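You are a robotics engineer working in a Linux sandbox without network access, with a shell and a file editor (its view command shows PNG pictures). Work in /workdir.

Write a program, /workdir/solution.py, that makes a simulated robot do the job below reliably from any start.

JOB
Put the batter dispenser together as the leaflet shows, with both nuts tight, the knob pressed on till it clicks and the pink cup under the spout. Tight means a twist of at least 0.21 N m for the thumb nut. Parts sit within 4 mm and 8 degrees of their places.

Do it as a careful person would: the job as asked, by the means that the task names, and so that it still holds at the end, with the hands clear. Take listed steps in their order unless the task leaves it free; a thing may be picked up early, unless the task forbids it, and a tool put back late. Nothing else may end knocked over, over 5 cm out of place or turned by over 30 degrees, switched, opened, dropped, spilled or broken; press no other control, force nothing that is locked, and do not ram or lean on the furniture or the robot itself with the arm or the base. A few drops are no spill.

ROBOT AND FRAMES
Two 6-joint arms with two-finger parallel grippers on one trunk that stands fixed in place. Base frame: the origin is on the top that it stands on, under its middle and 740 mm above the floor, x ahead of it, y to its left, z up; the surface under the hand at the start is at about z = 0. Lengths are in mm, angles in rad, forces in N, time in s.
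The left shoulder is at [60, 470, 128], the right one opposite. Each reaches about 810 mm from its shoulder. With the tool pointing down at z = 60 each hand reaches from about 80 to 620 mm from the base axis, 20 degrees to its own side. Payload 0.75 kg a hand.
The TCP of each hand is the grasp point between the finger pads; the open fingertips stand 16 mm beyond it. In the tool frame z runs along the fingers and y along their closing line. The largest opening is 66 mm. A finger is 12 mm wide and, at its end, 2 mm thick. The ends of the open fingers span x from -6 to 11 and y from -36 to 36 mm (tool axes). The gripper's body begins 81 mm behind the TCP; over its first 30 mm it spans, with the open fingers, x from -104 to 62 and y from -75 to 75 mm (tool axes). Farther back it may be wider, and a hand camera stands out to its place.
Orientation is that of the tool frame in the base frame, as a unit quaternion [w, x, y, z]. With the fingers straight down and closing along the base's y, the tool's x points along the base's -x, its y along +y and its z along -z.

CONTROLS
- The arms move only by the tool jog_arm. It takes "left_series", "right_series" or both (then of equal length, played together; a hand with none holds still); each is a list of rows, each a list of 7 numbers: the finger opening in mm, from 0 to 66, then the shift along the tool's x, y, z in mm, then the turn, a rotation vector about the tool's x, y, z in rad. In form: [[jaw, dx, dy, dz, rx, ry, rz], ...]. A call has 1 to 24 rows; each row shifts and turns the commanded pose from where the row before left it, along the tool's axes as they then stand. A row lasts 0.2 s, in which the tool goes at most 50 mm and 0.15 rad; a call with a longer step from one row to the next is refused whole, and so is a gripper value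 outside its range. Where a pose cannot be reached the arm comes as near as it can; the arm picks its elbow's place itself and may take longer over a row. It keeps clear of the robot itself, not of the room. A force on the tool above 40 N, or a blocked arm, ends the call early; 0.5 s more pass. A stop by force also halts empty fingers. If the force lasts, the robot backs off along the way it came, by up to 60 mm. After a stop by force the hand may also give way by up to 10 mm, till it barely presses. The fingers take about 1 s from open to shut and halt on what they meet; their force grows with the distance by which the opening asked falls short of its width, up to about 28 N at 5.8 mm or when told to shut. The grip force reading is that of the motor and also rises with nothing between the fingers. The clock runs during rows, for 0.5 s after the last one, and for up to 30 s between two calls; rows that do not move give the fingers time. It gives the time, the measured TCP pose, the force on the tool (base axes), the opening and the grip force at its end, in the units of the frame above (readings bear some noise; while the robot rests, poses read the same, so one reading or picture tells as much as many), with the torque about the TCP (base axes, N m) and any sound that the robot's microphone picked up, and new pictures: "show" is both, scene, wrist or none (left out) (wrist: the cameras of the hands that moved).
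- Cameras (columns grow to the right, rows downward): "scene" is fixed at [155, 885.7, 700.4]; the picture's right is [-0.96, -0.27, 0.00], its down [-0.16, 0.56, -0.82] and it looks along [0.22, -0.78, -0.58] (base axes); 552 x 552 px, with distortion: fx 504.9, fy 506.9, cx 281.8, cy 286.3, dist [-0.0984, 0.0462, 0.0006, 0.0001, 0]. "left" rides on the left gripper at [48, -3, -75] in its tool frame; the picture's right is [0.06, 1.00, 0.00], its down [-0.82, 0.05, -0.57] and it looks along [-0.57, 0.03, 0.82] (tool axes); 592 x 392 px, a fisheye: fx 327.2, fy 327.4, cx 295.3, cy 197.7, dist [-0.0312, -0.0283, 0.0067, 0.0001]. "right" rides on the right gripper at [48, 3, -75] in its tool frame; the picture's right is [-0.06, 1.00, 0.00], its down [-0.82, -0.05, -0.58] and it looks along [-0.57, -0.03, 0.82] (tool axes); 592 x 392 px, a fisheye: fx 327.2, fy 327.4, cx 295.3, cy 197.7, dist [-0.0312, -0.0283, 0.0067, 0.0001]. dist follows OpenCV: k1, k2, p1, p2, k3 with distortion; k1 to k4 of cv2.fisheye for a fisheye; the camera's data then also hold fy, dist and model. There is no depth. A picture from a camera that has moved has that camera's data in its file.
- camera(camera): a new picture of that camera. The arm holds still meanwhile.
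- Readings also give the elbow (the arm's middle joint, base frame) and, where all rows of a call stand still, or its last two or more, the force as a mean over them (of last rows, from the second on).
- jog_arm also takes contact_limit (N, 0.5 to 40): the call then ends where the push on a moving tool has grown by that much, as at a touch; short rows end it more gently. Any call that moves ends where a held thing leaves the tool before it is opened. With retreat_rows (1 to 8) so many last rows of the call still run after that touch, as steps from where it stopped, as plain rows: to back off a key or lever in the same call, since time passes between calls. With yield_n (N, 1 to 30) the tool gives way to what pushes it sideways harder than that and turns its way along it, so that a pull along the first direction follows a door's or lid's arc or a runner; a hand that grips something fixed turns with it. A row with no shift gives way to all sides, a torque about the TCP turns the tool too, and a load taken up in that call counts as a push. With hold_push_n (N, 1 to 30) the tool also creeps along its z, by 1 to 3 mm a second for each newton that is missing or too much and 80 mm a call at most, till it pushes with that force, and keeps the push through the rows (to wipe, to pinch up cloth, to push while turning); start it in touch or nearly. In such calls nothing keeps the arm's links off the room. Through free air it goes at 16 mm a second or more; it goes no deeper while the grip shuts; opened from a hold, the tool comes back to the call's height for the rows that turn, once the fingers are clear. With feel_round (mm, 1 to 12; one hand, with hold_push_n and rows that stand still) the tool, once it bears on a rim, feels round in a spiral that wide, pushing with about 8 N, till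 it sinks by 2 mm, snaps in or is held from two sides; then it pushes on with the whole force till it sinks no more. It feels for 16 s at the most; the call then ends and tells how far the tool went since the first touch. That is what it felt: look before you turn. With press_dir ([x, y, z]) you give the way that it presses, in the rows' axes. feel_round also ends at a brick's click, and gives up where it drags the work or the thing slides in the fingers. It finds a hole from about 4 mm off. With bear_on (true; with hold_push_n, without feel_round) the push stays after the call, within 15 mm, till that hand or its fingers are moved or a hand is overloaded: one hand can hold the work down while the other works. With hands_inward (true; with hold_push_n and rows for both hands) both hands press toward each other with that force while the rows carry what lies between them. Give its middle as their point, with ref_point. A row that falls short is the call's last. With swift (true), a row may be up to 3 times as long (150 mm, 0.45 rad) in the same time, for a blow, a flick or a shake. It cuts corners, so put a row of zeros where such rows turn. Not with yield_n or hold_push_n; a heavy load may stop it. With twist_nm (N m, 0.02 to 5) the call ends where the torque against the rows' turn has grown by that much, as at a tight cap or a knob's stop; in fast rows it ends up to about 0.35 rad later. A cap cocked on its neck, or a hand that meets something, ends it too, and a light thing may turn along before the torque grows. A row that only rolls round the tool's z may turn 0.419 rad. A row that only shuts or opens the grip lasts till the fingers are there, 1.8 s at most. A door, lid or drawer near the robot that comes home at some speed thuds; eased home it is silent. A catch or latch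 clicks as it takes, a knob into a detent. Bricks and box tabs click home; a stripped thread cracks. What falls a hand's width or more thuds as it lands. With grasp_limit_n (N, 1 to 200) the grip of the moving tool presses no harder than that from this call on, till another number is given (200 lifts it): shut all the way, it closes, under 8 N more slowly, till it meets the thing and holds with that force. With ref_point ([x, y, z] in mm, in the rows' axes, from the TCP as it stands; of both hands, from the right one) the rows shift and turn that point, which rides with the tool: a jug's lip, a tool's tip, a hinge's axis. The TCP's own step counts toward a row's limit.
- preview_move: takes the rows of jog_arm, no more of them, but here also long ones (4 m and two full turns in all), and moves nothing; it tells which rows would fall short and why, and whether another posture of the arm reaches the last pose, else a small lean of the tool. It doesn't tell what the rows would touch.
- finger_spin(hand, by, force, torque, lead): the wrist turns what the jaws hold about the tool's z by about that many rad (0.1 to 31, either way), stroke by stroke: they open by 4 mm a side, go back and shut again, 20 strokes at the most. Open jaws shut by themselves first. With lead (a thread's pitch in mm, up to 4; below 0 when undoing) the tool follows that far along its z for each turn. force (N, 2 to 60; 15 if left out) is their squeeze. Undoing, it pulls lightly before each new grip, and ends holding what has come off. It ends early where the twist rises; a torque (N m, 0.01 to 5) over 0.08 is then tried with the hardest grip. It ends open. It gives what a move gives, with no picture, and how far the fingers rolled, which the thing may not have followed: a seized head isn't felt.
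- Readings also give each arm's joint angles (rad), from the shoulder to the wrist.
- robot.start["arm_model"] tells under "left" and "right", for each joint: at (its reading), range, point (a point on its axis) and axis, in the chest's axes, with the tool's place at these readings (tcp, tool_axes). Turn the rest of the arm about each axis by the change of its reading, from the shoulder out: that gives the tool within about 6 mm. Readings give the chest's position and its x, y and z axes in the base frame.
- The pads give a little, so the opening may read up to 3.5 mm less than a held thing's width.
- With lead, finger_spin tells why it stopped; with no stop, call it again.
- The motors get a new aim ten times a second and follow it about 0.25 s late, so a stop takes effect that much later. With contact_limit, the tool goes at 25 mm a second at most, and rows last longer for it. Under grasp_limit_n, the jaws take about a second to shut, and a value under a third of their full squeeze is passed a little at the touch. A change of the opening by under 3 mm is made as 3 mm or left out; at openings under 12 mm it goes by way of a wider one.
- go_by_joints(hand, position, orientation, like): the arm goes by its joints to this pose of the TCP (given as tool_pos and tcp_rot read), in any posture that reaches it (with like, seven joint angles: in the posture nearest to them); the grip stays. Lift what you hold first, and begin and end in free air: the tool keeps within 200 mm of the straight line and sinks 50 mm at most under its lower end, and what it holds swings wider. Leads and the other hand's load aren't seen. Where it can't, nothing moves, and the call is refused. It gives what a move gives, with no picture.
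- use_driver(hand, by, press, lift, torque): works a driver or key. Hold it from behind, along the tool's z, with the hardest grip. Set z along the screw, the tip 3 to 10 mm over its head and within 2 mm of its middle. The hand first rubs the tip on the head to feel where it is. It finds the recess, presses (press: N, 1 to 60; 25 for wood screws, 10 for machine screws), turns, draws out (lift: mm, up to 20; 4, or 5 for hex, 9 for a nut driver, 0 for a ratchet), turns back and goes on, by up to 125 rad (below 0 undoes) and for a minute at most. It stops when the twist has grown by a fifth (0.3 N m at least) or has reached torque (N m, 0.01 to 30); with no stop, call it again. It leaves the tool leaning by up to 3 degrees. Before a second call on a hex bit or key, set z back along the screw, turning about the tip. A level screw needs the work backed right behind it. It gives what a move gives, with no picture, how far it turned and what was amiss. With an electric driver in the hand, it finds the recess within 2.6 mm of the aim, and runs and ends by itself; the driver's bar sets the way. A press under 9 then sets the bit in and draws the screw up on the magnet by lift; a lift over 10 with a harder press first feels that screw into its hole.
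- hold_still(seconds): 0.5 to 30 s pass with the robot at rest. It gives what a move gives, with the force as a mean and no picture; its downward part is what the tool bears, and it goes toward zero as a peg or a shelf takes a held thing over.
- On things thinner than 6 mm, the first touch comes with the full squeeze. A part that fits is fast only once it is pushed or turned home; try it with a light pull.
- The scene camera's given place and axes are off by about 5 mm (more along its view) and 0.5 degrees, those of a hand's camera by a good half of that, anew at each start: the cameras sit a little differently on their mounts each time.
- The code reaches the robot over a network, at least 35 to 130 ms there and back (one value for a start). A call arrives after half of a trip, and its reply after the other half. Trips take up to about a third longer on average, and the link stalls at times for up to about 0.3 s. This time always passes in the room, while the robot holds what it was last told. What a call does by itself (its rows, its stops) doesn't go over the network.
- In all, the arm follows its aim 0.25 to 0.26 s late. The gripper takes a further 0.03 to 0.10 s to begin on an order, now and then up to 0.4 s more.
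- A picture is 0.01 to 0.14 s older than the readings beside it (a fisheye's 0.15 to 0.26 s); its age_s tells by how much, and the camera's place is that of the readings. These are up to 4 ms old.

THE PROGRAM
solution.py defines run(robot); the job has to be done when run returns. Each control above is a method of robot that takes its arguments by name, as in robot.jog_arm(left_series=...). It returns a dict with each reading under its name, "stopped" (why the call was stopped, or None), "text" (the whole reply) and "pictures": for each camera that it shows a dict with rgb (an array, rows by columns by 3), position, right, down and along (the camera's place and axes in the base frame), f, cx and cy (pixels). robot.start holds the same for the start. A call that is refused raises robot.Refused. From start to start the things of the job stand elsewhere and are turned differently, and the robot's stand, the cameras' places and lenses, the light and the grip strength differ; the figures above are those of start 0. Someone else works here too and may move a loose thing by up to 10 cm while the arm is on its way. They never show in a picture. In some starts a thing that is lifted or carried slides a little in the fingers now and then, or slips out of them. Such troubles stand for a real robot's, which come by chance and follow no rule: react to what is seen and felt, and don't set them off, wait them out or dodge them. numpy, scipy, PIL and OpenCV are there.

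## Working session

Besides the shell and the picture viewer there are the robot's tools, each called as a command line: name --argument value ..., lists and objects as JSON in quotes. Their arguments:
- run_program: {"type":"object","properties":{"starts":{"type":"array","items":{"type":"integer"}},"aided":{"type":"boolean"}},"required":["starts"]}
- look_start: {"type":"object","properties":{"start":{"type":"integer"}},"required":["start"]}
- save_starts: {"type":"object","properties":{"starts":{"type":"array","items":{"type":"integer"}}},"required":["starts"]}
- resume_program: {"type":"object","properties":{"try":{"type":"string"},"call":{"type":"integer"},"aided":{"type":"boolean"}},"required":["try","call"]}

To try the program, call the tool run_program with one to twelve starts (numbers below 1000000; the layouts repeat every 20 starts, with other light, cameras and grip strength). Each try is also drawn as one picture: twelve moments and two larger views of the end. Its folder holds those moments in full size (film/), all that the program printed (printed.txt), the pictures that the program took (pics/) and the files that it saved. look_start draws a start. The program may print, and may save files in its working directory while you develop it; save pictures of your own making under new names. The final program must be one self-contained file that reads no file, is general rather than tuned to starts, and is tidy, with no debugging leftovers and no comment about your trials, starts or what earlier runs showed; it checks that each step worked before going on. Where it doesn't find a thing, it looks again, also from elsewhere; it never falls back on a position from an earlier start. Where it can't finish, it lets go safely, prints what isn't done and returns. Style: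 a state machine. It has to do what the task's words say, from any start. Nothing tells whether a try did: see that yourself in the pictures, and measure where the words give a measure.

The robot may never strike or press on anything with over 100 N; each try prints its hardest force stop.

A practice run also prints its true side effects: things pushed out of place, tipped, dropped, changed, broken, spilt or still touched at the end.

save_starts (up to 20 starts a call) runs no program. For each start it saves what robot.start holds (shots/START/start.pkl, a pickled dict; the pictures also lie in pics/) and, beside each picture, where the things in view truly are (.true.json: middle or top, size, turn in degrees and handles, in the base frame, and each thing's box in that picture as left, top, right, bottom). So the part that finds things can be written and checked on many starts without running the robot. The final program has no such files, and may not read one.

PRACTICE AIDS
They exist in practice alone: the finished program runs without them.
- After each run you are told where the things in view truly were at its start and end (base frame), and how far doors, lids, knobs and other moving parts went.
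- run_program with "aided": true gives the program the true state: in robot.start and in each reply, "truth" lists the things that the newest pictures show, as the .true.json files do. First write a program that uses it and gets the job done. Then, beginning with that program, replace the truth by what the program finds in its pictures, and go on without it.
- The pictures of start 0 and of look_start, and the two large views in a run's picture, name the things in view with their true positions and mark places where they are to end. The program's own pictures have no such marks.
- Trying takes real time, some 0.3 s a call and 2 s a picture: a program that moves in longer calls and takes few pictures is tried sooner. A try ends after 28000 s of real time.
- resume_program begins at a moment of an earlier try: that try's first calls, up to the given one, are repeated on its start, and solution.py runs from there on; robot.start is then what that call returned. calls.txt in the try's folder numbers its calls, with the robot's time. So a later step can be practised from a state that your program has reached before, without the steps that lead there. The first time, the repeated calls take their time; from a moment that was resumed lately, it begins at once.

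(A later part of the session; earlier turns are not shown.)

```bash
cd /workdir; grep -n "board" runs/048_start1055/log.txt | head -20; echo; grep -n -i "funnel" runs/048_start1038/log.txt | head -70; cat src/50_view.py
```

```text
2:  28   34    board [321.9 -19.5  -0. ] [-0.   0.   0.6] deg (np.float64(0.447669550655875), 3583)
3:  28   35 TROUBLE the board is not in sight 
6:  50   61    board [323.1 -19.7  -0. ] [-0.   0.   0.5] deg (np.float64(0.45806861499364676), 3148)
7:  50   62 TROUBLE the board is not in sight 
10:  76   92    board [320.4 -20.4  -0. ] [-0.  -0.   0.3] deg (np.float64(0.4557305812058664), 3682)
11:  76   93 TROUBLE the board is not in sight 
14: 102  124    board [326.8 -19.1  -0. ] [ 0.  -0.   1.1] deg (np.float64(0.38517179023508136), 3318)
15: 102  125 TROUBLE the board is not in sight 
18: 128  158    board [319.5 -20.2  -0. ] [-0.   0.   0.3] deg (np.float64(0.45303148581837105), 3843)
19: 128  158 TROUBLE the board is not in sight 
22: 154  186    board [323.8 -18.4  -0. ] [-0.  -0.   0.7] deg (np.float64(0.3836026331538001), 3342)
23: 154  186 TROUBLE the board is not in sight 
26: 180  211    board [322.5 -19.2  -0. ] [-0.   0.   0.6] deg (np.float64(0.4313335228888257), 3517)
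27: 180  211 TROUBLE the board is not in sight 

22:  28  103       funnel bonus 0.03 support 0.36 158 [197.5 604.1  37.6] tilt 79
23:  28  103       funnel bonus 0.03 support 0.31 179 [203.4 599.7  40.7] tilt 82
24:  28  104       funnel bonus 0.02 support 0.26 378 [-59.6 374.7  60.3] tilt 173
25:  28  105       funnel bonus 0.02 support 0.27 379 [-63.5 350.9  61.2] tilt 9
26:  28  106       funnel bonus 0.02 support 0.23 288 [225.4 554.7  73.7] tilt 11
56:  33  182       funnel bonus 0.00 support 0.18 1268 [236.  552.1  65.5] tilt 1
57:  33  183       funnel bonus 0.00 support 0.20 1146 [239.5 582.3  70.3] tilt 5
58:  33  184       funnel bonus 0.00 support 0.18 725 [254.6 536.9  31. ] tilt 64
59:  33  184       funnel bonus 0.00 support 0.15 698 [282.2 549.1  34.6] tilt 62
60:  33  184       funnel bonus 0.00 support 0.16 742 [217.9 542.6  29.3] tilt 59
61:  33  184       funnel bonus 0.00 support 0.19 1058 [244.1 585.7  67.2] tilt 1
62:  33  184       funnel bonus 0.00 support 0.18 1268 [236.  552.1  65.5] tilt 1
63:  39  194       funnel bonus 0.00 support 0.09 1268 [ -67.9 -352.    67.4] tilt 0
64:  39  197       funnel bonus 0.00 support 0.13 810 [ -97.1 -307.5   68.1] tilt 7
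65:  39  197       funnel bonus 0.00 support 0.14 752 [ -55.2 -353.5   30.6] tilt 68
66:  39  197       funnel bonus 0.00 support 0.08 696 [ -30.8 -311.1   44.3] tilt 70
67:  39  197       funnel bonus 0.00 support 0.16 958 [ -78.4 -347.1   30.7] tilt 67
68:  39  197       funnel bonus 0.00 support 0.12 858 [-100.7 -312.2   69.1] tilt 1
69:  39  197       funnel bonus 0.00 support 0.09 1268 [ -67.9 -352.    67.4] tilt 0
91: 132  302       funnel bonus 0.02 support 0.20 644 [-142.2 -278.8   35.7] tilt 74
92: 132  302       funnel bonus 0.02 support 0.20 619 [-143.9 -344.5   29. ] tilt 69
93: 132  303       funnel bonus 0.02 support 0.21 621 [-143.8 -344.1   30.7] tilt 70
94: 132  303       funnel bonus 0.02 support 0.16 701 [-84.  283.1  63.7] tilt 3
95: 132  303       funnel bonus 0.02 support 0.15 674 [-141.9  269.9   36. ] tilt 75
96: 138  314       funnel bonus 0.00 support 0.13 1245 [-115.9 -305.5   63.6] tilt 1
97: 138  316       funnel bonus 0.00 support 0.17 1023 [-138.3 -271.3   73.5] tilt 9
98: 138  316       funnel bonus 0.00 support 0.16 644 [ -88.2 -349.    67.1] tilt 173
99: 138  316       funnel bonus 0.00 support 0.20 513 [ -96.8 -337.7   38.8] tilt 61
100: 138  316       funnel bonus 0.00 support 0.24 526 [ -94.4 -334.6   40.3] tilt 60
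101: 138  316       funnel bonus 0.00 support 0.16 1023 [-129.1 -277.5   67.9] tilt 1
102: 138  316       funnel bonus 0.00 support 0.13 1256 [-116.2 -305.    65.4] tilt 0
103: 144  325       funnel bonus 0.00 support 0.18 1267 [-117.1  305.3   66.3] tilt 1
104: 144  328       funnel bonus 0.00 support 0.20 1007 [-130.8  290.8   69.2] tilt 9
105: 144  328       funnel bonus 0.00 support 0.18 938 [-95.3 317.3  70.4] tilt 174
106: 144  328       funnel bonus 0.00 support 0.18 926 [-145.6  334.2   40.9] tilt 76
107: 144  328       funnel bonus 0.00 support 0.18 866 [-143.3  331.2   28.7] tilt 68
108: 144  329       funnel bonus 0.00 support 0.17 998 [-128.4  284.2   68.2] tilt 0
109: 144  329       funnel bonus 0.00 support 0.18 1267 [-117.1  305.3   66.3] tilt 1
210: 248  479    TRUTH funnel yoke [307.0, -12.0, 176.0] -71.0 0 [172.0, 180.0]
491: 625  961 TROUBLE the funnel is not in sight 
492: 625  961 STATE recover the funnel in the yoke
493: 627  962 STATE survey the funnel in the yoke
498: 671 1017       funnel bonus 0.03 support 0.23 559 [-131.   354.7   40. ] tilt 63
499: 671 1017       funnel bonus 0.02 support 0.25 617 [ -62.4 -376.2   67.3] tilt 176
500: 671 1017       funnel bonus 0.02 support 0.23 569 [-126.3  352.8   43.5] tilt 66
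501: 671 1018       funnel bonus 0.02 support 0.20 664 [-63.4 376.1  66. ] tilt 176
502: 671 1018       funnel bonus 0.02 support 0.16 623 [ -75.  -369.9   67.5] tilt 179
503: 677 1030       funnel bonus 0.00 support 0.12 1269 [-115.9 -342.9   65.3] tilt 1
504: 677 1032       funnel bonus 0.00 support 0.17 921 [-132.4 -309.7   68.4] tilt 1
505: 677 1032       funnel bonus 0.00 support 0.19 615 [ -68.5 -361.6   33.7] tilt 61
506: 677 1032       funnel bonus 0.00 support 0.18 679 [ -76.  -353.8   34.8] tilt 68
507: 677 1032       funnel bonus 0.00 support 0.19 804 [-109.7 -347.2   40.2] tilt 71
508: 677 1033       funnel bonus 0.00 support 0.15 940 [-130.2 -310.6   67.8] tilt 1
509: 677 1033       funnel bonus 0.00 support 0.12 1269 [-115.9 -342.9   65.3] tilt 1
510: 682 1039       funnel bonus 0.00 support 0.16 1186 [308.  553.   69.4] tilt 1
511: 682 1041       funnel bonus 0.00 support 0.17 540 [267.8 546.2  38.5] tilt 59
512: 682 1041       funnel bonus 0.00 support 0.20 534 [349.9 565.4  42.6] tilt 73
513: 682 1041       funnel bonus 0.00 support 0.13 730 [278.3 545.6  36. ] tilt 67
514: 682 1041       funnel bonus 0.00 support 0.17 536 [260.6 545.7  38.7] tilt 58
515: 682 1041       funnel bonus 0.00 support 0.19 1029 [328.  512.4  68.8] tilt 1
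516: 682 1041       funnel bonus 0.00 support 0.16 1186 [308.  553.   69.4] tilt 1
517: 682 1041 STATE next_step the funnel in the yoke
518: 682 1041 TROUBLE the funnel is not in sight 
519: 682 1041 STATE recover the funnel in the yoke
520: 682 1041 STATE survey the funnel in the yoke
525: 725 1097       funnel bonus 0.02 support 0.20 679 [-145.8 -279.9   30.7] tilt 73
526: 725 1097       funnel bonus 0.02 support 0.17 759 [-85.4 280.6  61. ] tilt 4
527: 725 1098       funnel bonus 0.02 support 0.14 692 [312.4 522.5  31.2] tilt 53
528: 725 1098       funnel bonus 0.02 support 0.16 678 [-135.8  259.6   38. ] tilt 73
529: 725 1098       funnel bonus 0.02 support 0.16 662 [-149.2 -350.3   31. ] tilt 76
# ------------------------------------------------------------------------- pictures

COARSE = 5
GREEN, WOOD = np.array([-0.22, -0.13]), np.array([0.13, -0.27])


def sample(image, pixels):
    flat = np.asarray(pixels, np.float32).reshape(-1, 2)
    padded = np.vstack([flat, np.zeros((256 - len(flat) % 256, 2), np.float32)]).reshape(-1, 256, 2)
    out = cv2.remap(image, padded, None, cv2.INTER_LINEAR, borderMode=cv2.BORDER_REPLICATE)
    return out.reshape(padded.size // 2, -1)[:len(flat)].reshape(pixels.shape[:-1] + image.shape[2:])


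def structure(image, blur):
    """The direction of the edges at each pixel, at twice its angle, and their energy."""
    gx, gy = [np.atleast_3d(cv2.Sobel(image, cv2.CV_32F, i, 1 - i, scale=1 / 8)) for i in (1, 0)]
    return cv2.GaussianBlur(np.dstack([(gx * gx - gy * gy).sum(2), 2 * (gx * gy).sum(2), (gx * gx + gy * gy).sum(2)]), (0, 0), blur)


def colour_cast(hues):
    """How far the commonest hues (logarithms of red and blue over green) lie from those of the table and the board."""
    counts = np.histogram2d(hues[:, 1], hues[:, 0], 201, [(-1.005, 1.005)] * 2)[0]
    counts = np.sqrt(cv2.GaussianBlur(counts.astype(np.float32), (0, 0), 2.5))
    casts = np.array(list(itertools.product(np.arange(-0.16, 0.24, 0.01), np.arange(-0.2, 0.2, 0.01))))
    merits = sum(sample(counts, 100 * (hue + casts + 1)) for hue in (GREEN, WOOD))
    return casts[np.argmax(merits * (1 - 4 * norm(casts) ** 2))]


def camera_pose(picture):
    u, _, v = np.linalg.svd(np.c_[picture["right"], picture["down"], picture["along"]])
    return pose(picture["position"], u @ v)


class View:
    """One picture of a hand's camera, with the postures and openings of the arms, and a small shake of its own."""

    def __init__(self, picture, owner, joints, openings):
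        self.owner, self.joints, self.openings = owner, joints, openings
        self.rgb, self.distortion, self.shake = np.asarray(picture["rgb"]), np.array(picture["dist"], float), np.eye(4)
        self.focal, self.centre = np.array([picture["f"], picture["fy"]]), np.array([picture["cx"], picture["cy"]])
        self.image = cv2.GaussianBlur(16 * np.sqrt(self.rgb.astype(np.float32) + 8), (0, 0), 0.7)
        self.free = np.zeros(self.rgb.shape[:2], np.float32)
        self.free[3:-3, 3:-3] = 1
        self.locate()
        self.mask_fingers()

    def locate(self):
        self.pose = self.owner.tool(self.joints[self.owner]) @ self.owner.mount @ self.shake
        self.eye = self.pose[:3, 3]

    def mask_fingers(self):
        rows, columns = np.indices(self.free.shape)
        hidden = (np.hypot(columns - self.centre[0], rows - self.centre[1]) > 0.95 * self.focal[0]).astype(np.uint8)
        for hull in finger_hulls(round(self.openings[self.owner])):
            points = local(self.owner.mount, hull.skin(4))
            points = points[points[:, 2] > 0.3 * norm(points)]
            if len(points) > 2:
                cv2.fillConvexPoly(hidden, cv2.convexHull(self.pixels(points).round().astype(np.int32)), 1)
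        self.free *= 1 - cv2.dilate(hidden, np.ones((7, 7), np.uint8))

    def pixels(self, points):
        k, radius = self.distortion, norm(points[..., :2]) + 1e-9
        angle = np.minimum(np.arctan2(radius, points[..., 2]), 1.5)
        s = angle * angle
        gain = angle * (1 + s * (k[0] + s * (k[1] + s * (k[2] + s * k[3])))) / radius
        return points[..., :2] * gain[..., None] * self.focal + self.centre

    def project(self, points):
        return self.pixels(local(self.pose, points))

    def normals(self, points, tangents):
        pixels = self.project(points)
        along = unit(self.project(points + 0.1 * tangents) - pixels)
        return pixels, np.stack([along[..., 1], -along[..., 0]], -1)

    def slopes(self, points, normals):
        """Pixels along the normals for each motion of the points about the origin."""
        moved = self.project(points[:, None] + 0.01 * np.eye(3)) - self.project(points)[:, None]
        gain = (moved * normals[:, None]).sum(2) / 0.01
        return np.c_[gain, np.cross(points, gain)]

    def tints(self):
        """A mask, 0 to 255, for each colour of the scene."""
        logs = np.log(cv2.GaussianBlur(self.rgb.astype(np.float32), (0, 0), 0.8) + 4)
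        hues = logs[..., ::2] - logs[..., 1:2]
        level = logs.max(2) - np.percentile(logs.max(2)[self.free > 0], 70)
        warm, cool = (hues - colour_cast(hues[(level > -0.6) & (self.free > 0)])).transpose(2, 0, 1)
        lit, yellow = level > -0.85, warm - cool
        neutral = (abs(yellow) < 0.25) & (warm > -0.11) & (warm < 0.25)
        masks = dict(green=lit & (warm < -0.13) & (cool < 0.02), wood=lit & (yellow > 0.25) & (warm < 0.4) & (cool < -0.12),
                     pale=neutral & (level > -0.45), steel=neutral, black=~lit & (abs(warm) < 0.3) & (abs(yellow) < 0.3),
                     blue=(level > -1.2) & (yellow < -0.35), red=(warm > 0.45) & (cool < 0.12 * warm) & (cool > -0.3 * warm),
                     pink=(warm > 0.3) & (cool > 0.1 * warm))
        tensor = structure(logs.mean(2, keepdims=True), 1.5)
        masks["glint"] = np.clip(np.sqrt((tensor[..., 2] - norm(tensor[..., :2])).clip(0) / 2) / 0.02 - 0.6, 0, 1)
        return {name: (255 * mask * self.free).astype(np.uint8) for name, mask in masks.items()}

    def shores(self):
        """A picture whose only edges lie between wood and table."""
        green, wood = [cv2.distanceTransform((cv2.blur(self.tints[name], (5, 5)) < 178).astype(np.uint8), cv2.DIST_L2, 3)
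                       for name in ("green", "wood")]
        return np.clip(green - wood, -3, 3)[..., None] * 10

    def edges(self, pixels, normals, reach):
        """Distance along each normal to the likeliest edge, and that edge's strength."""
        image = self.image if reach < COARSE else self.shores
        span = int(np.ceil(2 * reach)) + 2
        steps = np.arange(-span, span + 0.1, 0.5)
        across = pixels[:, None] + steps[:, None] * normals[:, None]
        along = (normals[:, ::-1] * [-1, 1])[:, None]
        profile = sum(sample(image, across + k * along) for k in (-1, 0, 1)) / 3
        strength, steps = norm(profile[:, 2:] - profile[:, :-2]), steps[2:-2]
        a, b, c = strength[:, :-2], strength[:, 1:-1], strength[:, 2:]
        merit = np.where((b > a) & (b >= c), b / (b + 10) * np.exp(-0.5 * (steps / reach) ** 2), 0)
        best = (np.arange(len(pixels)), merit.argmax(1))
        a, b, c = a[best], b[best], c[best]
        return steps[best[1]] + 0.25 * (a - c) / np.minimum(a - 2 * b + c, -1e-6), np.where(merit[best] > 0, b, 0)

    @functools.lru_cache(30)
    def grain(self, blur, glint):
        tensor = structure(cv2.GaussianBlur(self.tints["glint"].astype(np.float32), (0, 0), 2) / 6.4 if glint else self.image, 0.7)
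        return cv2.GaussianBlur(tensor[..., :2] / (tensor[..., 2:] + 25) * self.free[..., None], (0, 0), blur)

    def agreement(self, pixels, normals, blur, glint=False):
        """How well the picture's edges near the pixels lie across the normals, -1 to 1."""
        grain = sample(self.grain(blur, glint), pixels)
        nx, ny = normals[..., 0], normals[..., 1]
        return grain[..., 0] * (nx * nx - ny * ny) + grain[..., 1] * 2 * nx * ny

    def match(self, pixels, normals, search, glint):
        """Slides an outline over the picture, whole if the search is wide, else side by side: distances and weights."""
        steps = np.linspace(-search, search, 25 if search > 8 else 17)
        shifts = np.stack(np.meshgrid(steps, steps), -1).reshape(-1, 2)
        merits = self.agreement(pixels + shifts[:, None], normals, 1.5 if search > 8 else 0.5, glint)
        out = pixels - pixels.mean(0)
        sides = (np.arctan2(out[:, 1], out[:, 0]) * 3 / np.pi + 3).astype(int) * (search <= 8 and len(pixels) > 90)
        miss, weight = np.zeros((2, len(pixels)))
        for side in np.unique(sides):
            merit = merits[:, sides == side].mean(1) * (1 - 0.1 * (norm(shifts) / search) ** 2)
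            miss[sides == side] = normals[sides == side] @ shifts[merit.argmax()]
            weight[sides == side] = 0.1 * max(merit.max() - 0.15, 0)
        return miss, weight
```

```bash
cd /workdir; cat src/60_world.py; cat dev/ld.py
```

```text
# ------------------------------------------------------------------------ the world

SEEN, CLEARLY_SEEN = 0.47, 0.72


def spread(across, up, tilt, spin=0.0):
    return np.array([across, across, up, tilt, tilt, spin]) + 1e-4


class Part:
    """A rigid thing. Its frame is given in the world, or in the tool of the arm that holds it."""

    def __init__(self, name):
        self.name, self.solids, self.grip = name, SOLIDS[name](), GRIPS.get(name, [None])[0]
        self.skin = np.vstack([solid.skin(5 if self.grip else 12) for solid in self.solids])
        self.middle = (self.skin.min(0) + self.skin.max(0)) / 2
        self.reach = norm(self.skin - self.middle).max()
        self.frame, self.holder, self.held_solids = None, None, self.solids

    def shape(self):
        return self.solids if self.holder is None else self.held_solids

    def glints(self):
        """A loose spring is known by its texture rather than by its outline."""
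        return self.name == "spring" and self.holder is None

    def least_support(self):
        """How much of its outline has to lie on edges where it is expected; a black nut and a loose spring show less."""
        return SEEN - 0.09 * (self.name == "nut" or self.glints())

    def absorb(self, step):
        self.frame = nudged(self.frame @ pose(self.middle), step) @ pose(-self.middle)

    def pose_at(self, joints):
        return self.frame if self.holder is None else self.holder.tool(joints[self.holder]) @ self.frame

    def centre(self):
        return place(self.frame, self.middle)

    def spins(self):
        """The turns about its axis that leave the part as it is."""
        count = 2 if self.name in ("stand", "yoke") else 24
        return [pose(0 * Z, turn(Z * 2 * np.pi * i / count)) for i in range(count)]

    def hides(self, at, points, eye):
        points, eye = local(at, points), local(at, eye)
        way = unit(points - eye)
        near = norm(np.cross(way, self.middle - eye)) < self.reach
        hidden = np.zeros(len(points), bool)
        if near.any():
            hidden[near] = np.any([solid.hides(points[near], eye) for solid in self.shape()], 0)
        return hidden

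    def outline(self, at, eye, spacing):
        """Points, spacing rad apart, and tangents of the outline that the part does not hide itself."""
        step = spacing * max(norm(local(at, eye) - self.middle), 60)
        points, tangents = joined([solid.outline(local(at, eye), step) for solid in self.shape()])
        points, tangents = place(at, points), tangents @ at[:3, :3].T
        shown = ~self.hides(at, points, eye)
        return points[shown], tangents[shown]


class World:
    """Kalman filter over the arms' corrections and the parts' poses."""

    def __init__(self):
        self.slots, self.covariance, self.parts = {}, np.zeros((0, 0)), []

    def enter(self, item, spread):
        """Gives an item of the state a fresh uncertainty, a vector of spreads or a covariance."""
        size = len(self.covariance)
        if item not in self.slots:
            self.slots[item] = np.arange(size, size + len(spread))
            self.covariance = np.pad(self.covariance, (0, len(spread)))
        self.covariance[self.slots[item]] = self.covariance[:, self.slots[item]] = 0
        self.loosen(item, spread)

    def loosen(self, item, spread):
        spread = np.asarray(spread, float)
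        self.covariance[np.ix_(self.slots[item], self.slots[item])] += np.diag(spread ** 2) if spread.ndim == 1 else spread

    def loosen_together(self, parts, spread):
        """Allows for a common motion of some parts, about the first one's origin and along the world's axes."""
        motion = twists(pose(parts[0].frame[:3, 3])) * spread
        steps = np.vstack([twists(inverse(part.frame @ pose(part.middle))) @ motion for part in parts])
        slots = np.concatenate([self.slots[part] for part in parts])
        self.covariance[np.ix_(slots, slots)] += steps @ steps.T

    def put(self, part, frame, spread, holder=None):
        """Sets a part's frame; spread is along and about the axes of that frame's parent."""
        part.frame, part.holder = frame, holder
        axes = np.kron(np.eye(2), frame[:3, :3].T)
        self.enter(part, axes @ np.diag(np.square(spread)) @ axes.T)
        if part not in self.parts:
            self.parts.append(part)

    def attach(self, part, base, offset, spread):
        """Sets a part at an offset from its base, sharing that one's uncertainty."""
        self.put(part, base.frame @ offset, spread)
        link = twists(inverse(part.frame @ pose(part.middle)) @ base.frame @ pose(base.middle))
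        own, shared = self.slots[part], link @ self.covariance[self.slots[base]]
        self.covariance[own] += shared
        self.covariance[:, own] += shared.T
        self.loosen(part, shared[:, self.slots[base]] @ link.T)

    def lose(self, part):
        part.frame = part.holder = None
        if part in self.parts:
            self.parts.remove(part)

    def snapshot(self):
        return self.covariance.copy(), list(self.parts), {item: dict(vars(item)) for item in self.slots}

    def restore(self, snapshot, views=()):
        covariance, self.parts, fields = snapshot[0], list(snapshot[1]), snapshot[2]
        self.covariance[:len(covariance), :len(covariance)] = covariance
        for item, values in fields.items():
            vars(item).update(values)
        for view in views:
            view.locate()

    def visible(self, view, part, at=None, spacing=3.0):
        """Points, pixels and normals of the part's outline, as far as nothing hides it."""
        points, tangents = part.outline(part.pose_at(view.joints) if at is None else at, view.eye, spacing / view.focal[0])
        pixels, normals = view.normals(points, tangents)
        shown = sample(view.free, pixels) > 0.99
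        shown[shown] = self.in_sight(view.owner, view.eye, points[shown], part, view.joints, view.openings)
        return points[shown], pixels[shown], normals[shown]

    def in_sight(self, owner, eye, points, but, joints, openings):
        shown = np.ones(len(points), bool)
        for other in self.parts:
            if other is not but and shown.any():
                shown[shown] = ~other.hides(other.pose_at(joints), points[shown] + 3 * Z * (other.name == "board"), eye)
        for arm in joints:
            if arm is not owner and shown.any():
                shown[shown] = ~arm_hides(arm.links(joints[arm]), openings[arm], points[shown], eye)
        return shown

    def motions(self, view, part):
        """Motion of the part against the camera, for each number of the state."""
        out = np.zeros((6, len(self.covariance)))
        out[:, self.slots[part]] = twists(part.pose_at(view.joints) @ pose(part.middle))
        if part.holder is not None:
            out[:, self.slots[part.holder]] = part.holder.sensitivity(view.joints[part.holder], False)
        out[:, self.slots[view.owner]] -= view.owner.sensitivity(view.joints[view.owner], True)
        return out

    def support(self, views, part, at=None):
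        """The share of the part's visible outline that lies on edges, and its number of points."""
        found = []
        for view in views:
            _, pixels, normals = self.visible(view, part, at)
            if len(pixels):
                miss, strength = view.edges(pixels, normals, 1.0)
                found.extend((abs(miss) < 0.9) & (strength > 3))
        return np.mean(found) if found else 0.0, len(found)

    def fit(self, views, parts, reaches=(2.5, 1.5, 1, 1), searches=()):
        """Updates the state from the parts' outlines: first searched for so many pixels, then led to the edges within reach."""
        items = [item for item in self.slots if not isinstance(item, Part) or item.frame is not None]
        size = len(self.covariance)
        prior = np.linalg.inv(self.covariance)
        shake_prior = np.diag(np.repeat([0.15, 0.0005], 3) ** -2.0)
        total, shakes = np.zeros(size), [np.zeros(6) for _ in views]
        for view in views:
            view.shake = np.eye(4)
            view.locate()
        for reach, search in [(search / 2, search) for search in searches] + [(reach, 0) for reach in reaches]:
            terms = [self.edge_terms(view, parts, reach, search) for view in views]
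            step, shake_steps = np.zeros(size), [np.zeros(6) for _ in views]
            for _ in range(3):
                information, pull, backs = prior.copy(), -prior @ total, []
                for rows, shake, shake_step in zip(terms, shakes, shake_steps):
                    both, push = np.zeros((size + 6, size + 6)), np.zeros(size + 6)
                    for slopes, motion, miss, weight in rows:
                        rest = miss - slopes @ (motion @ np.r_[step, shake_step])
                        weight = weight / (1 + (rest / (0.6 * reach)) ** 2) ** (1 if search else 2)
                        both += motion.T @ (slopes.T @ (slopes * weight[:, None])) @ motion
                        push += motion.T @ (slopes.T @ (weight * miss))
                    ease = np.linalg.inv(both[size:, size:] + shake_prior)
                    link, own = both[:size, size:], push[size:] - shake_prior @ shake
                    information += both[:size, :size] - link @ ease @ link.T
                    pull += push[:size] - link @ ease @ own
                    backs.append((ease, link, own))
                step = np.linalg.solve(information, pull)
                shake_steps = [ease @ (own - link.T @ step) for ease, link, own in backs]
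            total += step
            for item in items:
                item.absorb(step[self.slots[item]])
            for view, shake, shake_step in zip(views, shakes, shake_steps):
                shake += shake_step
                view.shake = nudged(view.shake, shake_step)
                view.locate()
        covariance = np.linalg.inv(information)
        self.covariance = (covariance + covariance.T) / 2

    def edge_terms(self, view, parts, reach, search):
        rows = []
        for part in parts:
            points, pixels, normals = self.visible(view, part)
            if len(points) < 8:
                continue
            if search:
                miss, weight = view.match(pixels, normals, search, part.glints())
            else:
                miss, strength = view.edges(pixels, normals, reach)
                weight = strength / (strength + 8) / reach ** 2 / (1 + len(points) / 120)
            motion = np.c_[self.motions(view, part), -twists(view.pose)]
            rows.append((view.slopes(points, normals), motion, miss, weight))
        return rows


import sys,glob,os,pickle
sys.path.insert(0,'/workdir/dev');os.chdir('/tmp')
import core
from core import *
core.log=lambda *a:print(*a)
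def ld(run,n):
    f=sorted(glob.glob('/workdir/runs/%s*/states/%s*'%(run,n)))[-1];job,name,_=load_job(f);fix_job(job)
    return job
def big(j,v,parts,c,s=5,H=270):
    im=cv2.resize((255*(v.rgb[...,::-1]/255.)**0.55).astype(np.uint8),None,fx=s,fy=s,interpolation=cv2.INTER_CUBIC)
    for q in parts:
        P,uv,n=j.world.visible(v,q)
        if len(P):
            r,g=v.edges(uv,n,1);ok=(abs(r)<0.9)&(g>3)
            for u,o in zip((uv+.5)*s-.5,ok): cv2.circle(im,tuple(int(x) for x in np.round(u*16)),20,(0,255,0) if o else (0,0,255),-1,cv2.LINE_AA,4)
    x,y=(np.clip(v.project(c),0,[591,391])*s).astype(int);pad=cv2.copyMakeBorder(im,H,H,H,H,0)
    return pad[y:y+2*H,x:x+2*H][::-1,::-1]
import json
def pic_views(rig,folder,a=1,b=1e9,opening=66.):
    out=[]
    for f in sorted(glob.glob(folder+'/pics/*.json'),key=lambda f:int(os.path.basename(f).split('_')[0])):
        n,h=os.path.basename(f)[:-5].split('_');n=int(n)
        if h=='scene' or not a<=n<=b: continue
        p=json.load(open(f));p['rgb']=cv2.imread(f[:-5]+'.png')[...,::-1].copy();hand=getattr(rig,h)
        tool=camera_pose(p)@inverse(hand.nominal_mount)
        q=min(hand.postures(tool,False) ,key=discomfort)
        q=hand.read_posture(q,tool[:3,3],tool[:3,:3],(0.05,0.0001))
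        v=View(p,hand,{hand:q,rig.other(hand):rig.other(hand).home},{h:opening for h in rig.hands});v.n=n;out.append(v)
    return out
```

```bash
cd /workdir; cat dev/sheet.py; ls runs/048_start1038/pics | head -30; python3 dev/sheet.py 048_start1038 1,2,3,7,8,9 3; cp view/a.jpg view/b.jpg; python3 dev/sheet.py 048_start1055 1,2,3,7,8,9 3
```

```text
import sys,glob,cv2,numpy as np
d=glob.glob('/workdir/runs/%s*'%sys.argv[1])[0];ims=[];w=int(sys.argv[3]) if len(sys.argv)>3 else 4
for n in sys.argv[2].split(','):
    f=[f for f in glob.glob(d+'/pics/*.png') if int(f.split('/')[-1].split('_')[0])==int(n)][0]
    im=(255*(cv2.imread(f)/255.)**0.7).astype(np.uint8)[::-1,::-1];im=cv2.resize(im,(1600//w,1600//w*392//592));cv2.putText(im,f.split('/')[-1][:-4],(4,16),0,0.55,(0,255,255),1);ims.append(im)
while len(ims)%w: ims.append(0*ims[0])
cv2.imwrite('/workdir/view/a.jpg',np.vstack([np.hstack(ims[i:i+w]) for i in range(0,len(ims),w)]),[1,85])
000_left.json
000_left.png
000_right.json
000_right.png
000_scene.json
000_scene.png
005_left.json
005_left.png
008_left.json
008_left.png
010_left.json
010_left.png
013_left.json
013_left.png
015_left.json
015_left.png
018_left.json
018_left.png
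022_right.json
022_right.png
024_right.json
024_right.png
027_right.json
027_right.png
029_right.json
029_right.png
032_right.json
032_right.png
034_right.json
034_right.pngTraceback (most recent call last):
  File "/workdir/dev/sheet.py", line 4, in <module>
    f=[f for f in glob.glob(d+'/pics/*.png') if int(f.split('/')[-1].split('_')[0])==int(n)][0]
      ~~~~~~~~~~~~~~~~~~~~~~~~~~~~~~~~~~~~~~~~~~~~~~~~~~~~~~~~~~~~~~~~~~~~~~~~~~~~~~~~~~~~~~^^^
IndexError: list index out of range
Traceback (most recent call last):
  File "/workdir/dev/sheet.py", line 4, in <module>
    f=[f for f in glob.glob(d+'/pics/*.png') if int(f.split('/')[-1].split('_')[0])==int(n)][0]
      ~~~~~~~~~~~~~~~~~~~~~~~~~~~~~~~~~~~~~~~~~~~~~~~~~~~~~~~~~~~~~~~~~~~~~~~~~~~~~~~~~~~~~~^^^
IndexError: list index out of range
```

View /workdir/view/b.jpg

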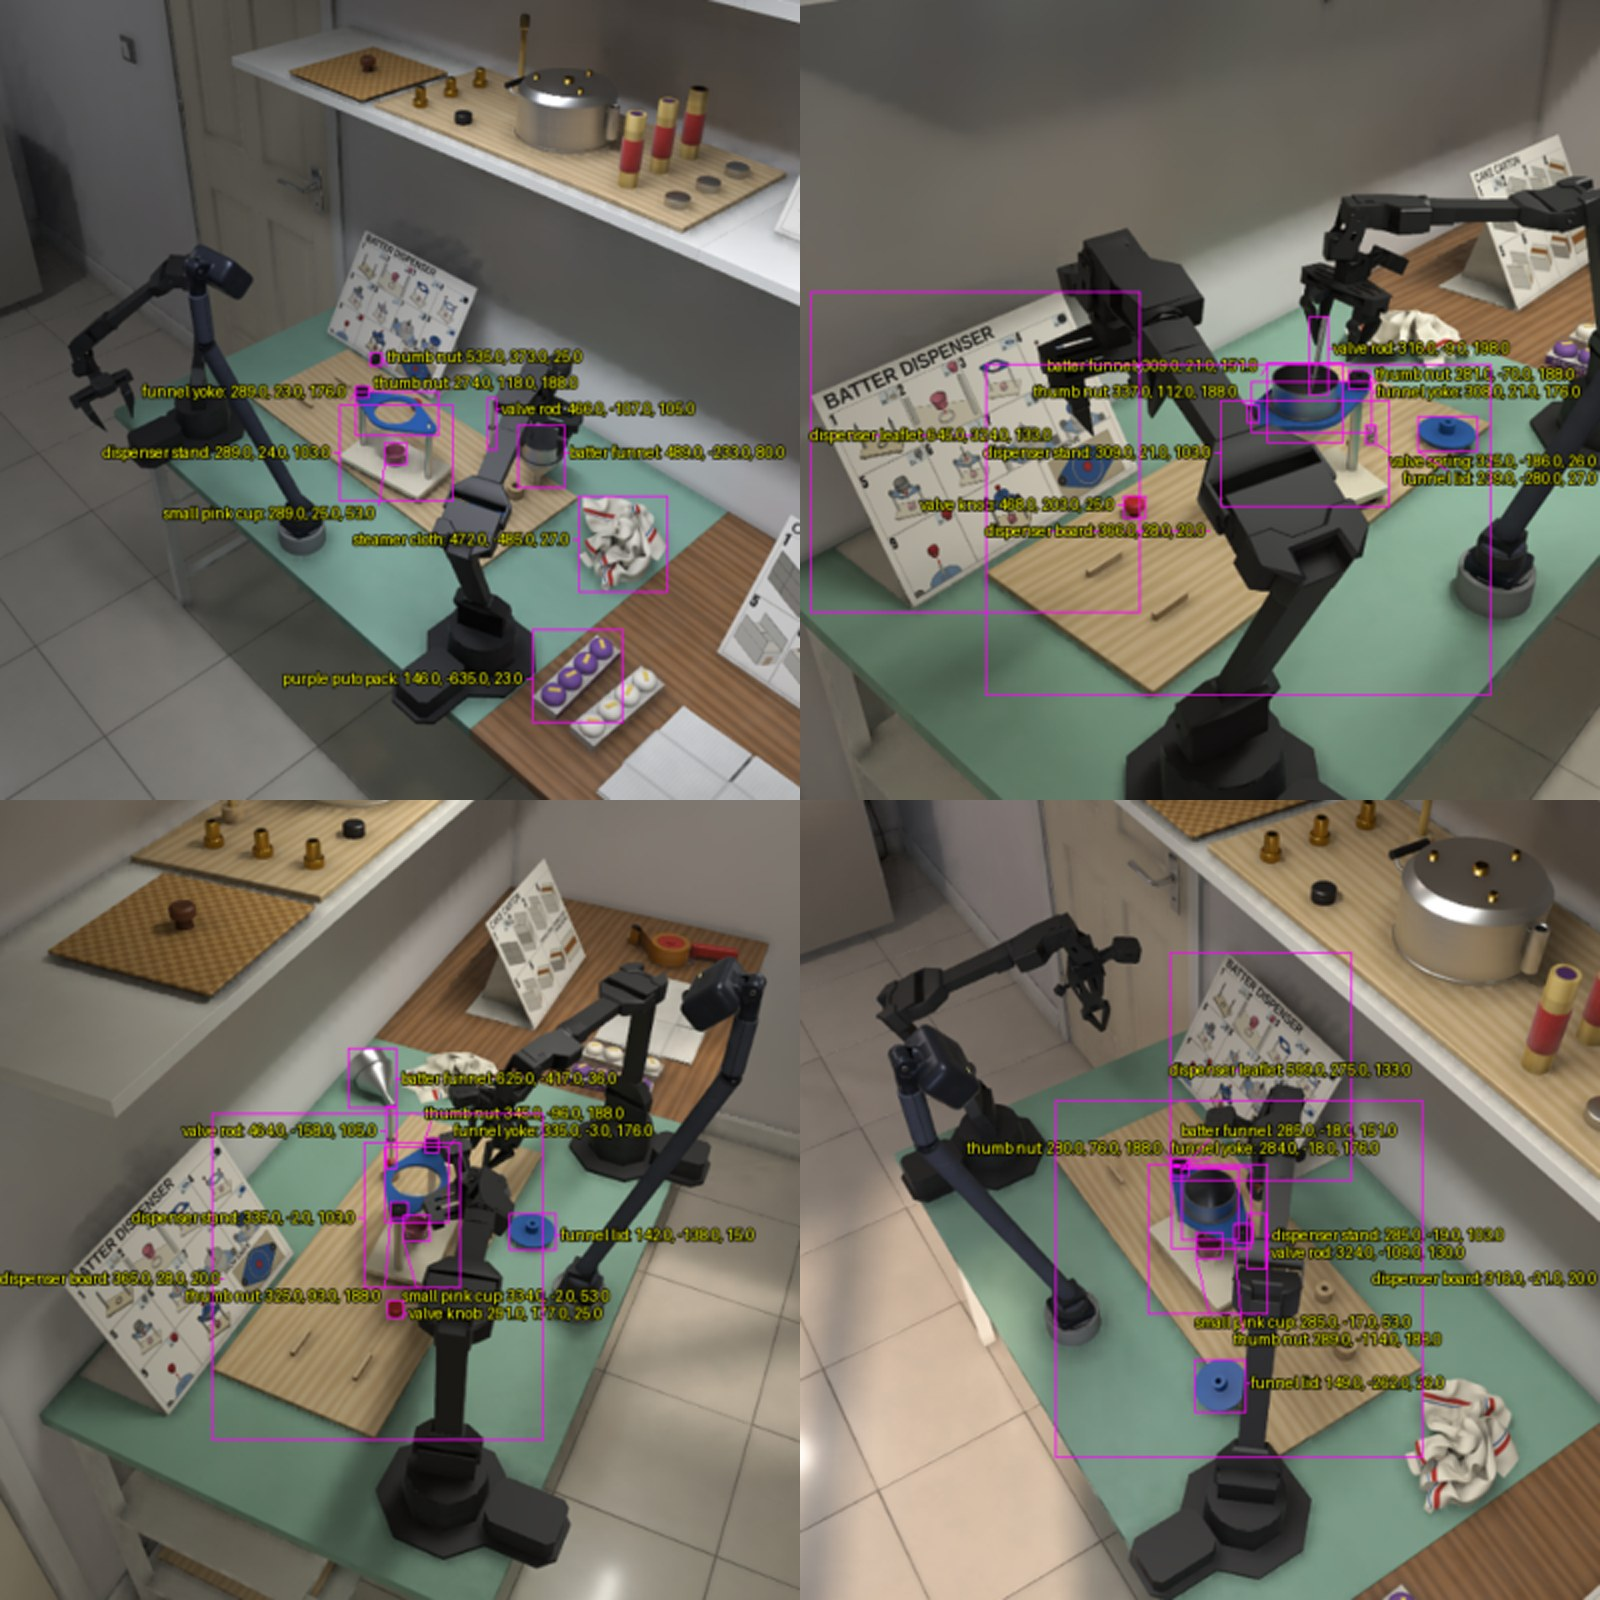

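View /workdir/view/a.jpg

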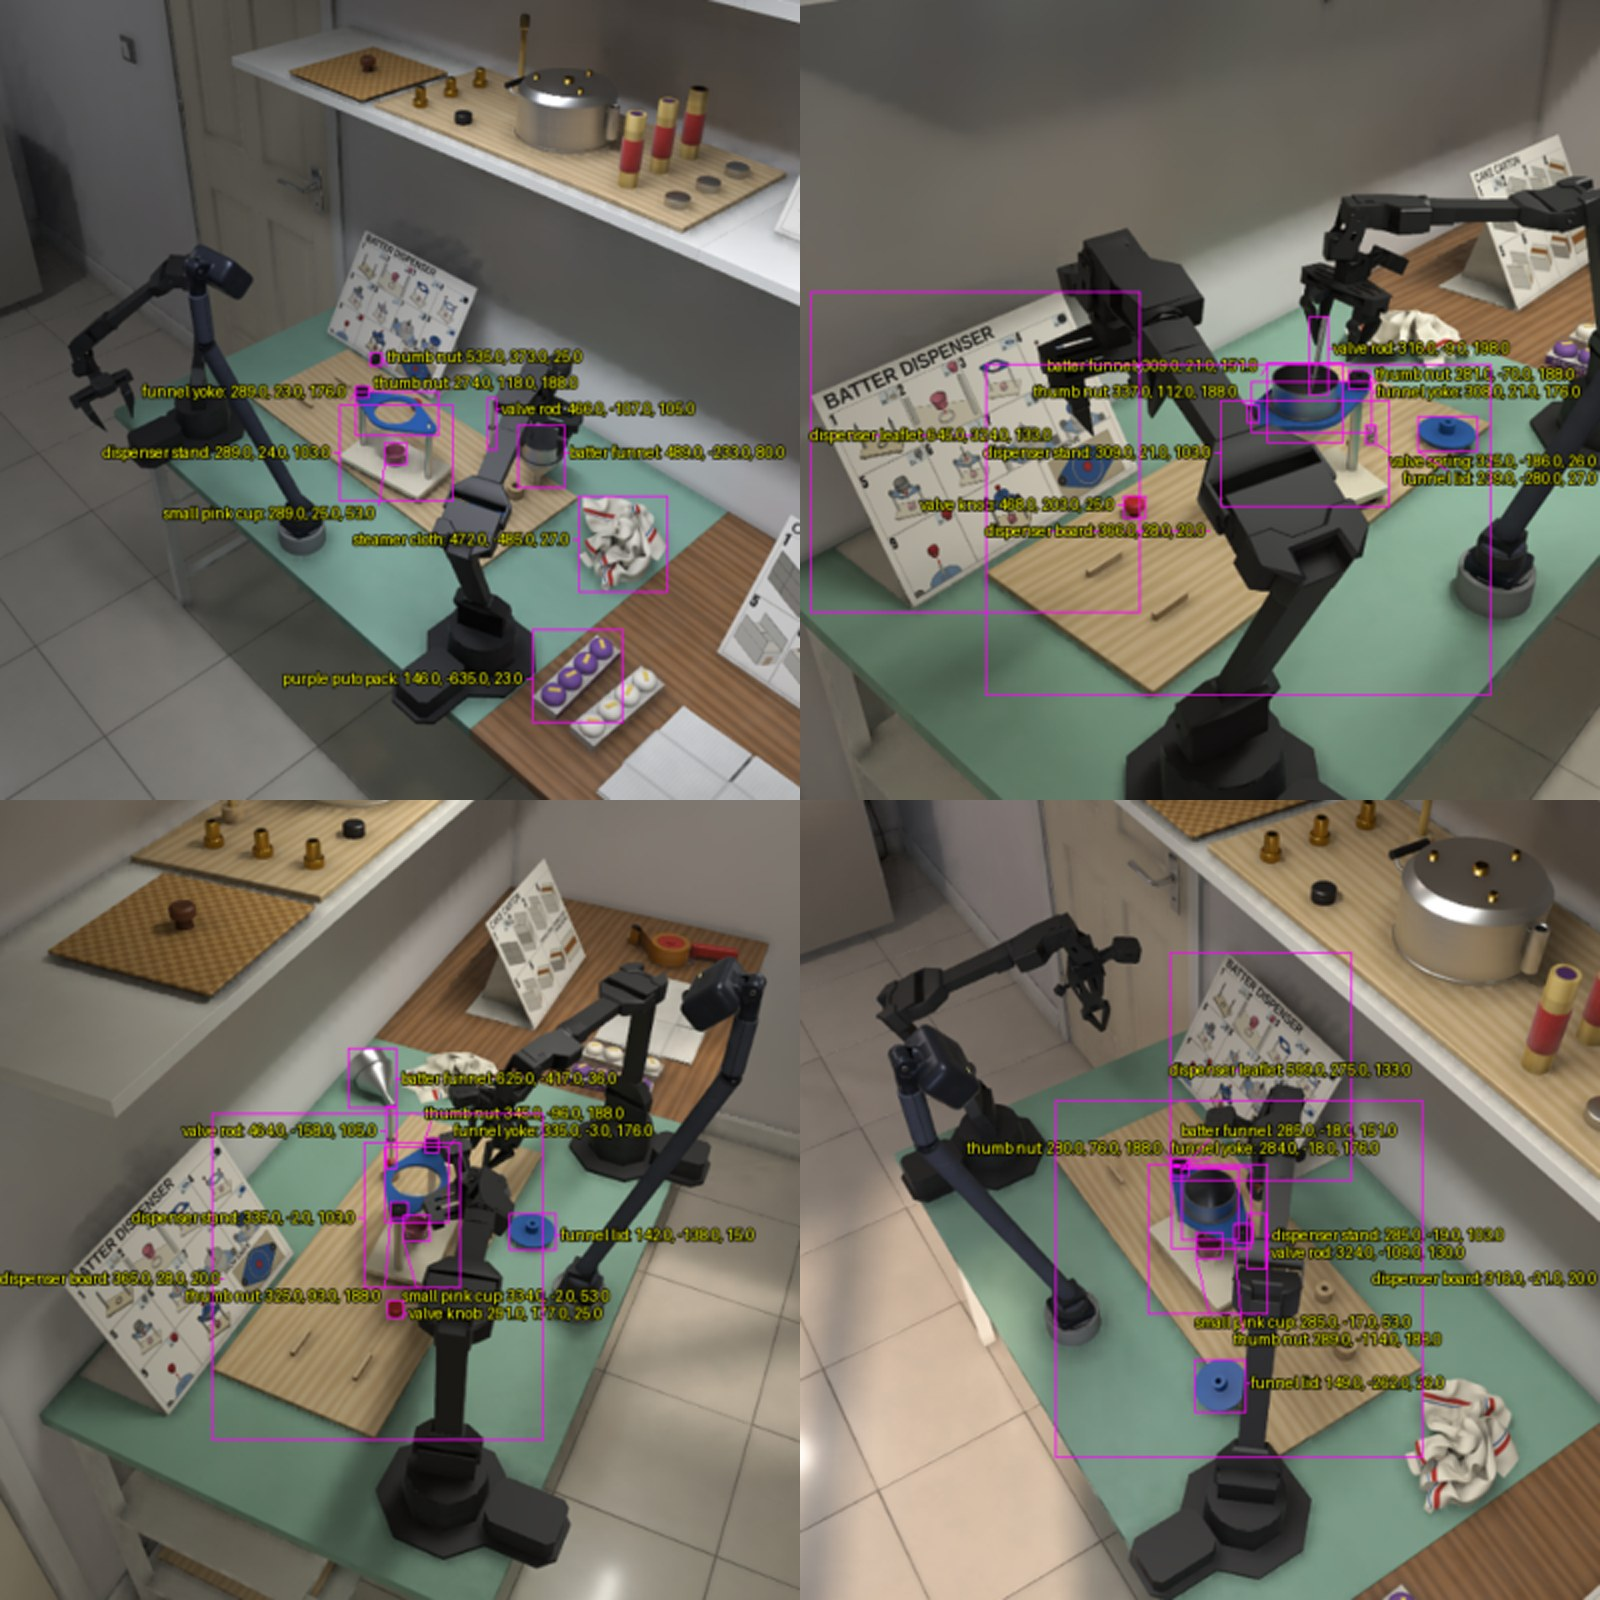

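```bash
cd /workdir; python3 dev/sheet.py 048_start1038 5,8,10,22,24,27 3; cp view/a.jpg view/b.jpg; ls runs/048_start1055/pics | grep png | head -16 | tr '\n' ' '; python3 dev/sheet.py 048_start1055 $(ls runs/048_start1055/pics | grep png | sed -n '4p;5p;6p;10p;11p;12p' | cut -d_ -f1 | sed 's/^0*//' | paste -sd,) 3
```

```text
000_left.png 000_right.png 000_scene.png 005_left.png 008_left.png 010_left.png 013_left.png 015_left.png 018_left.png 022_right.png 024_right.png 027_right.png 029_right.png 032_right.png 034_right.png 038_left.png 
```

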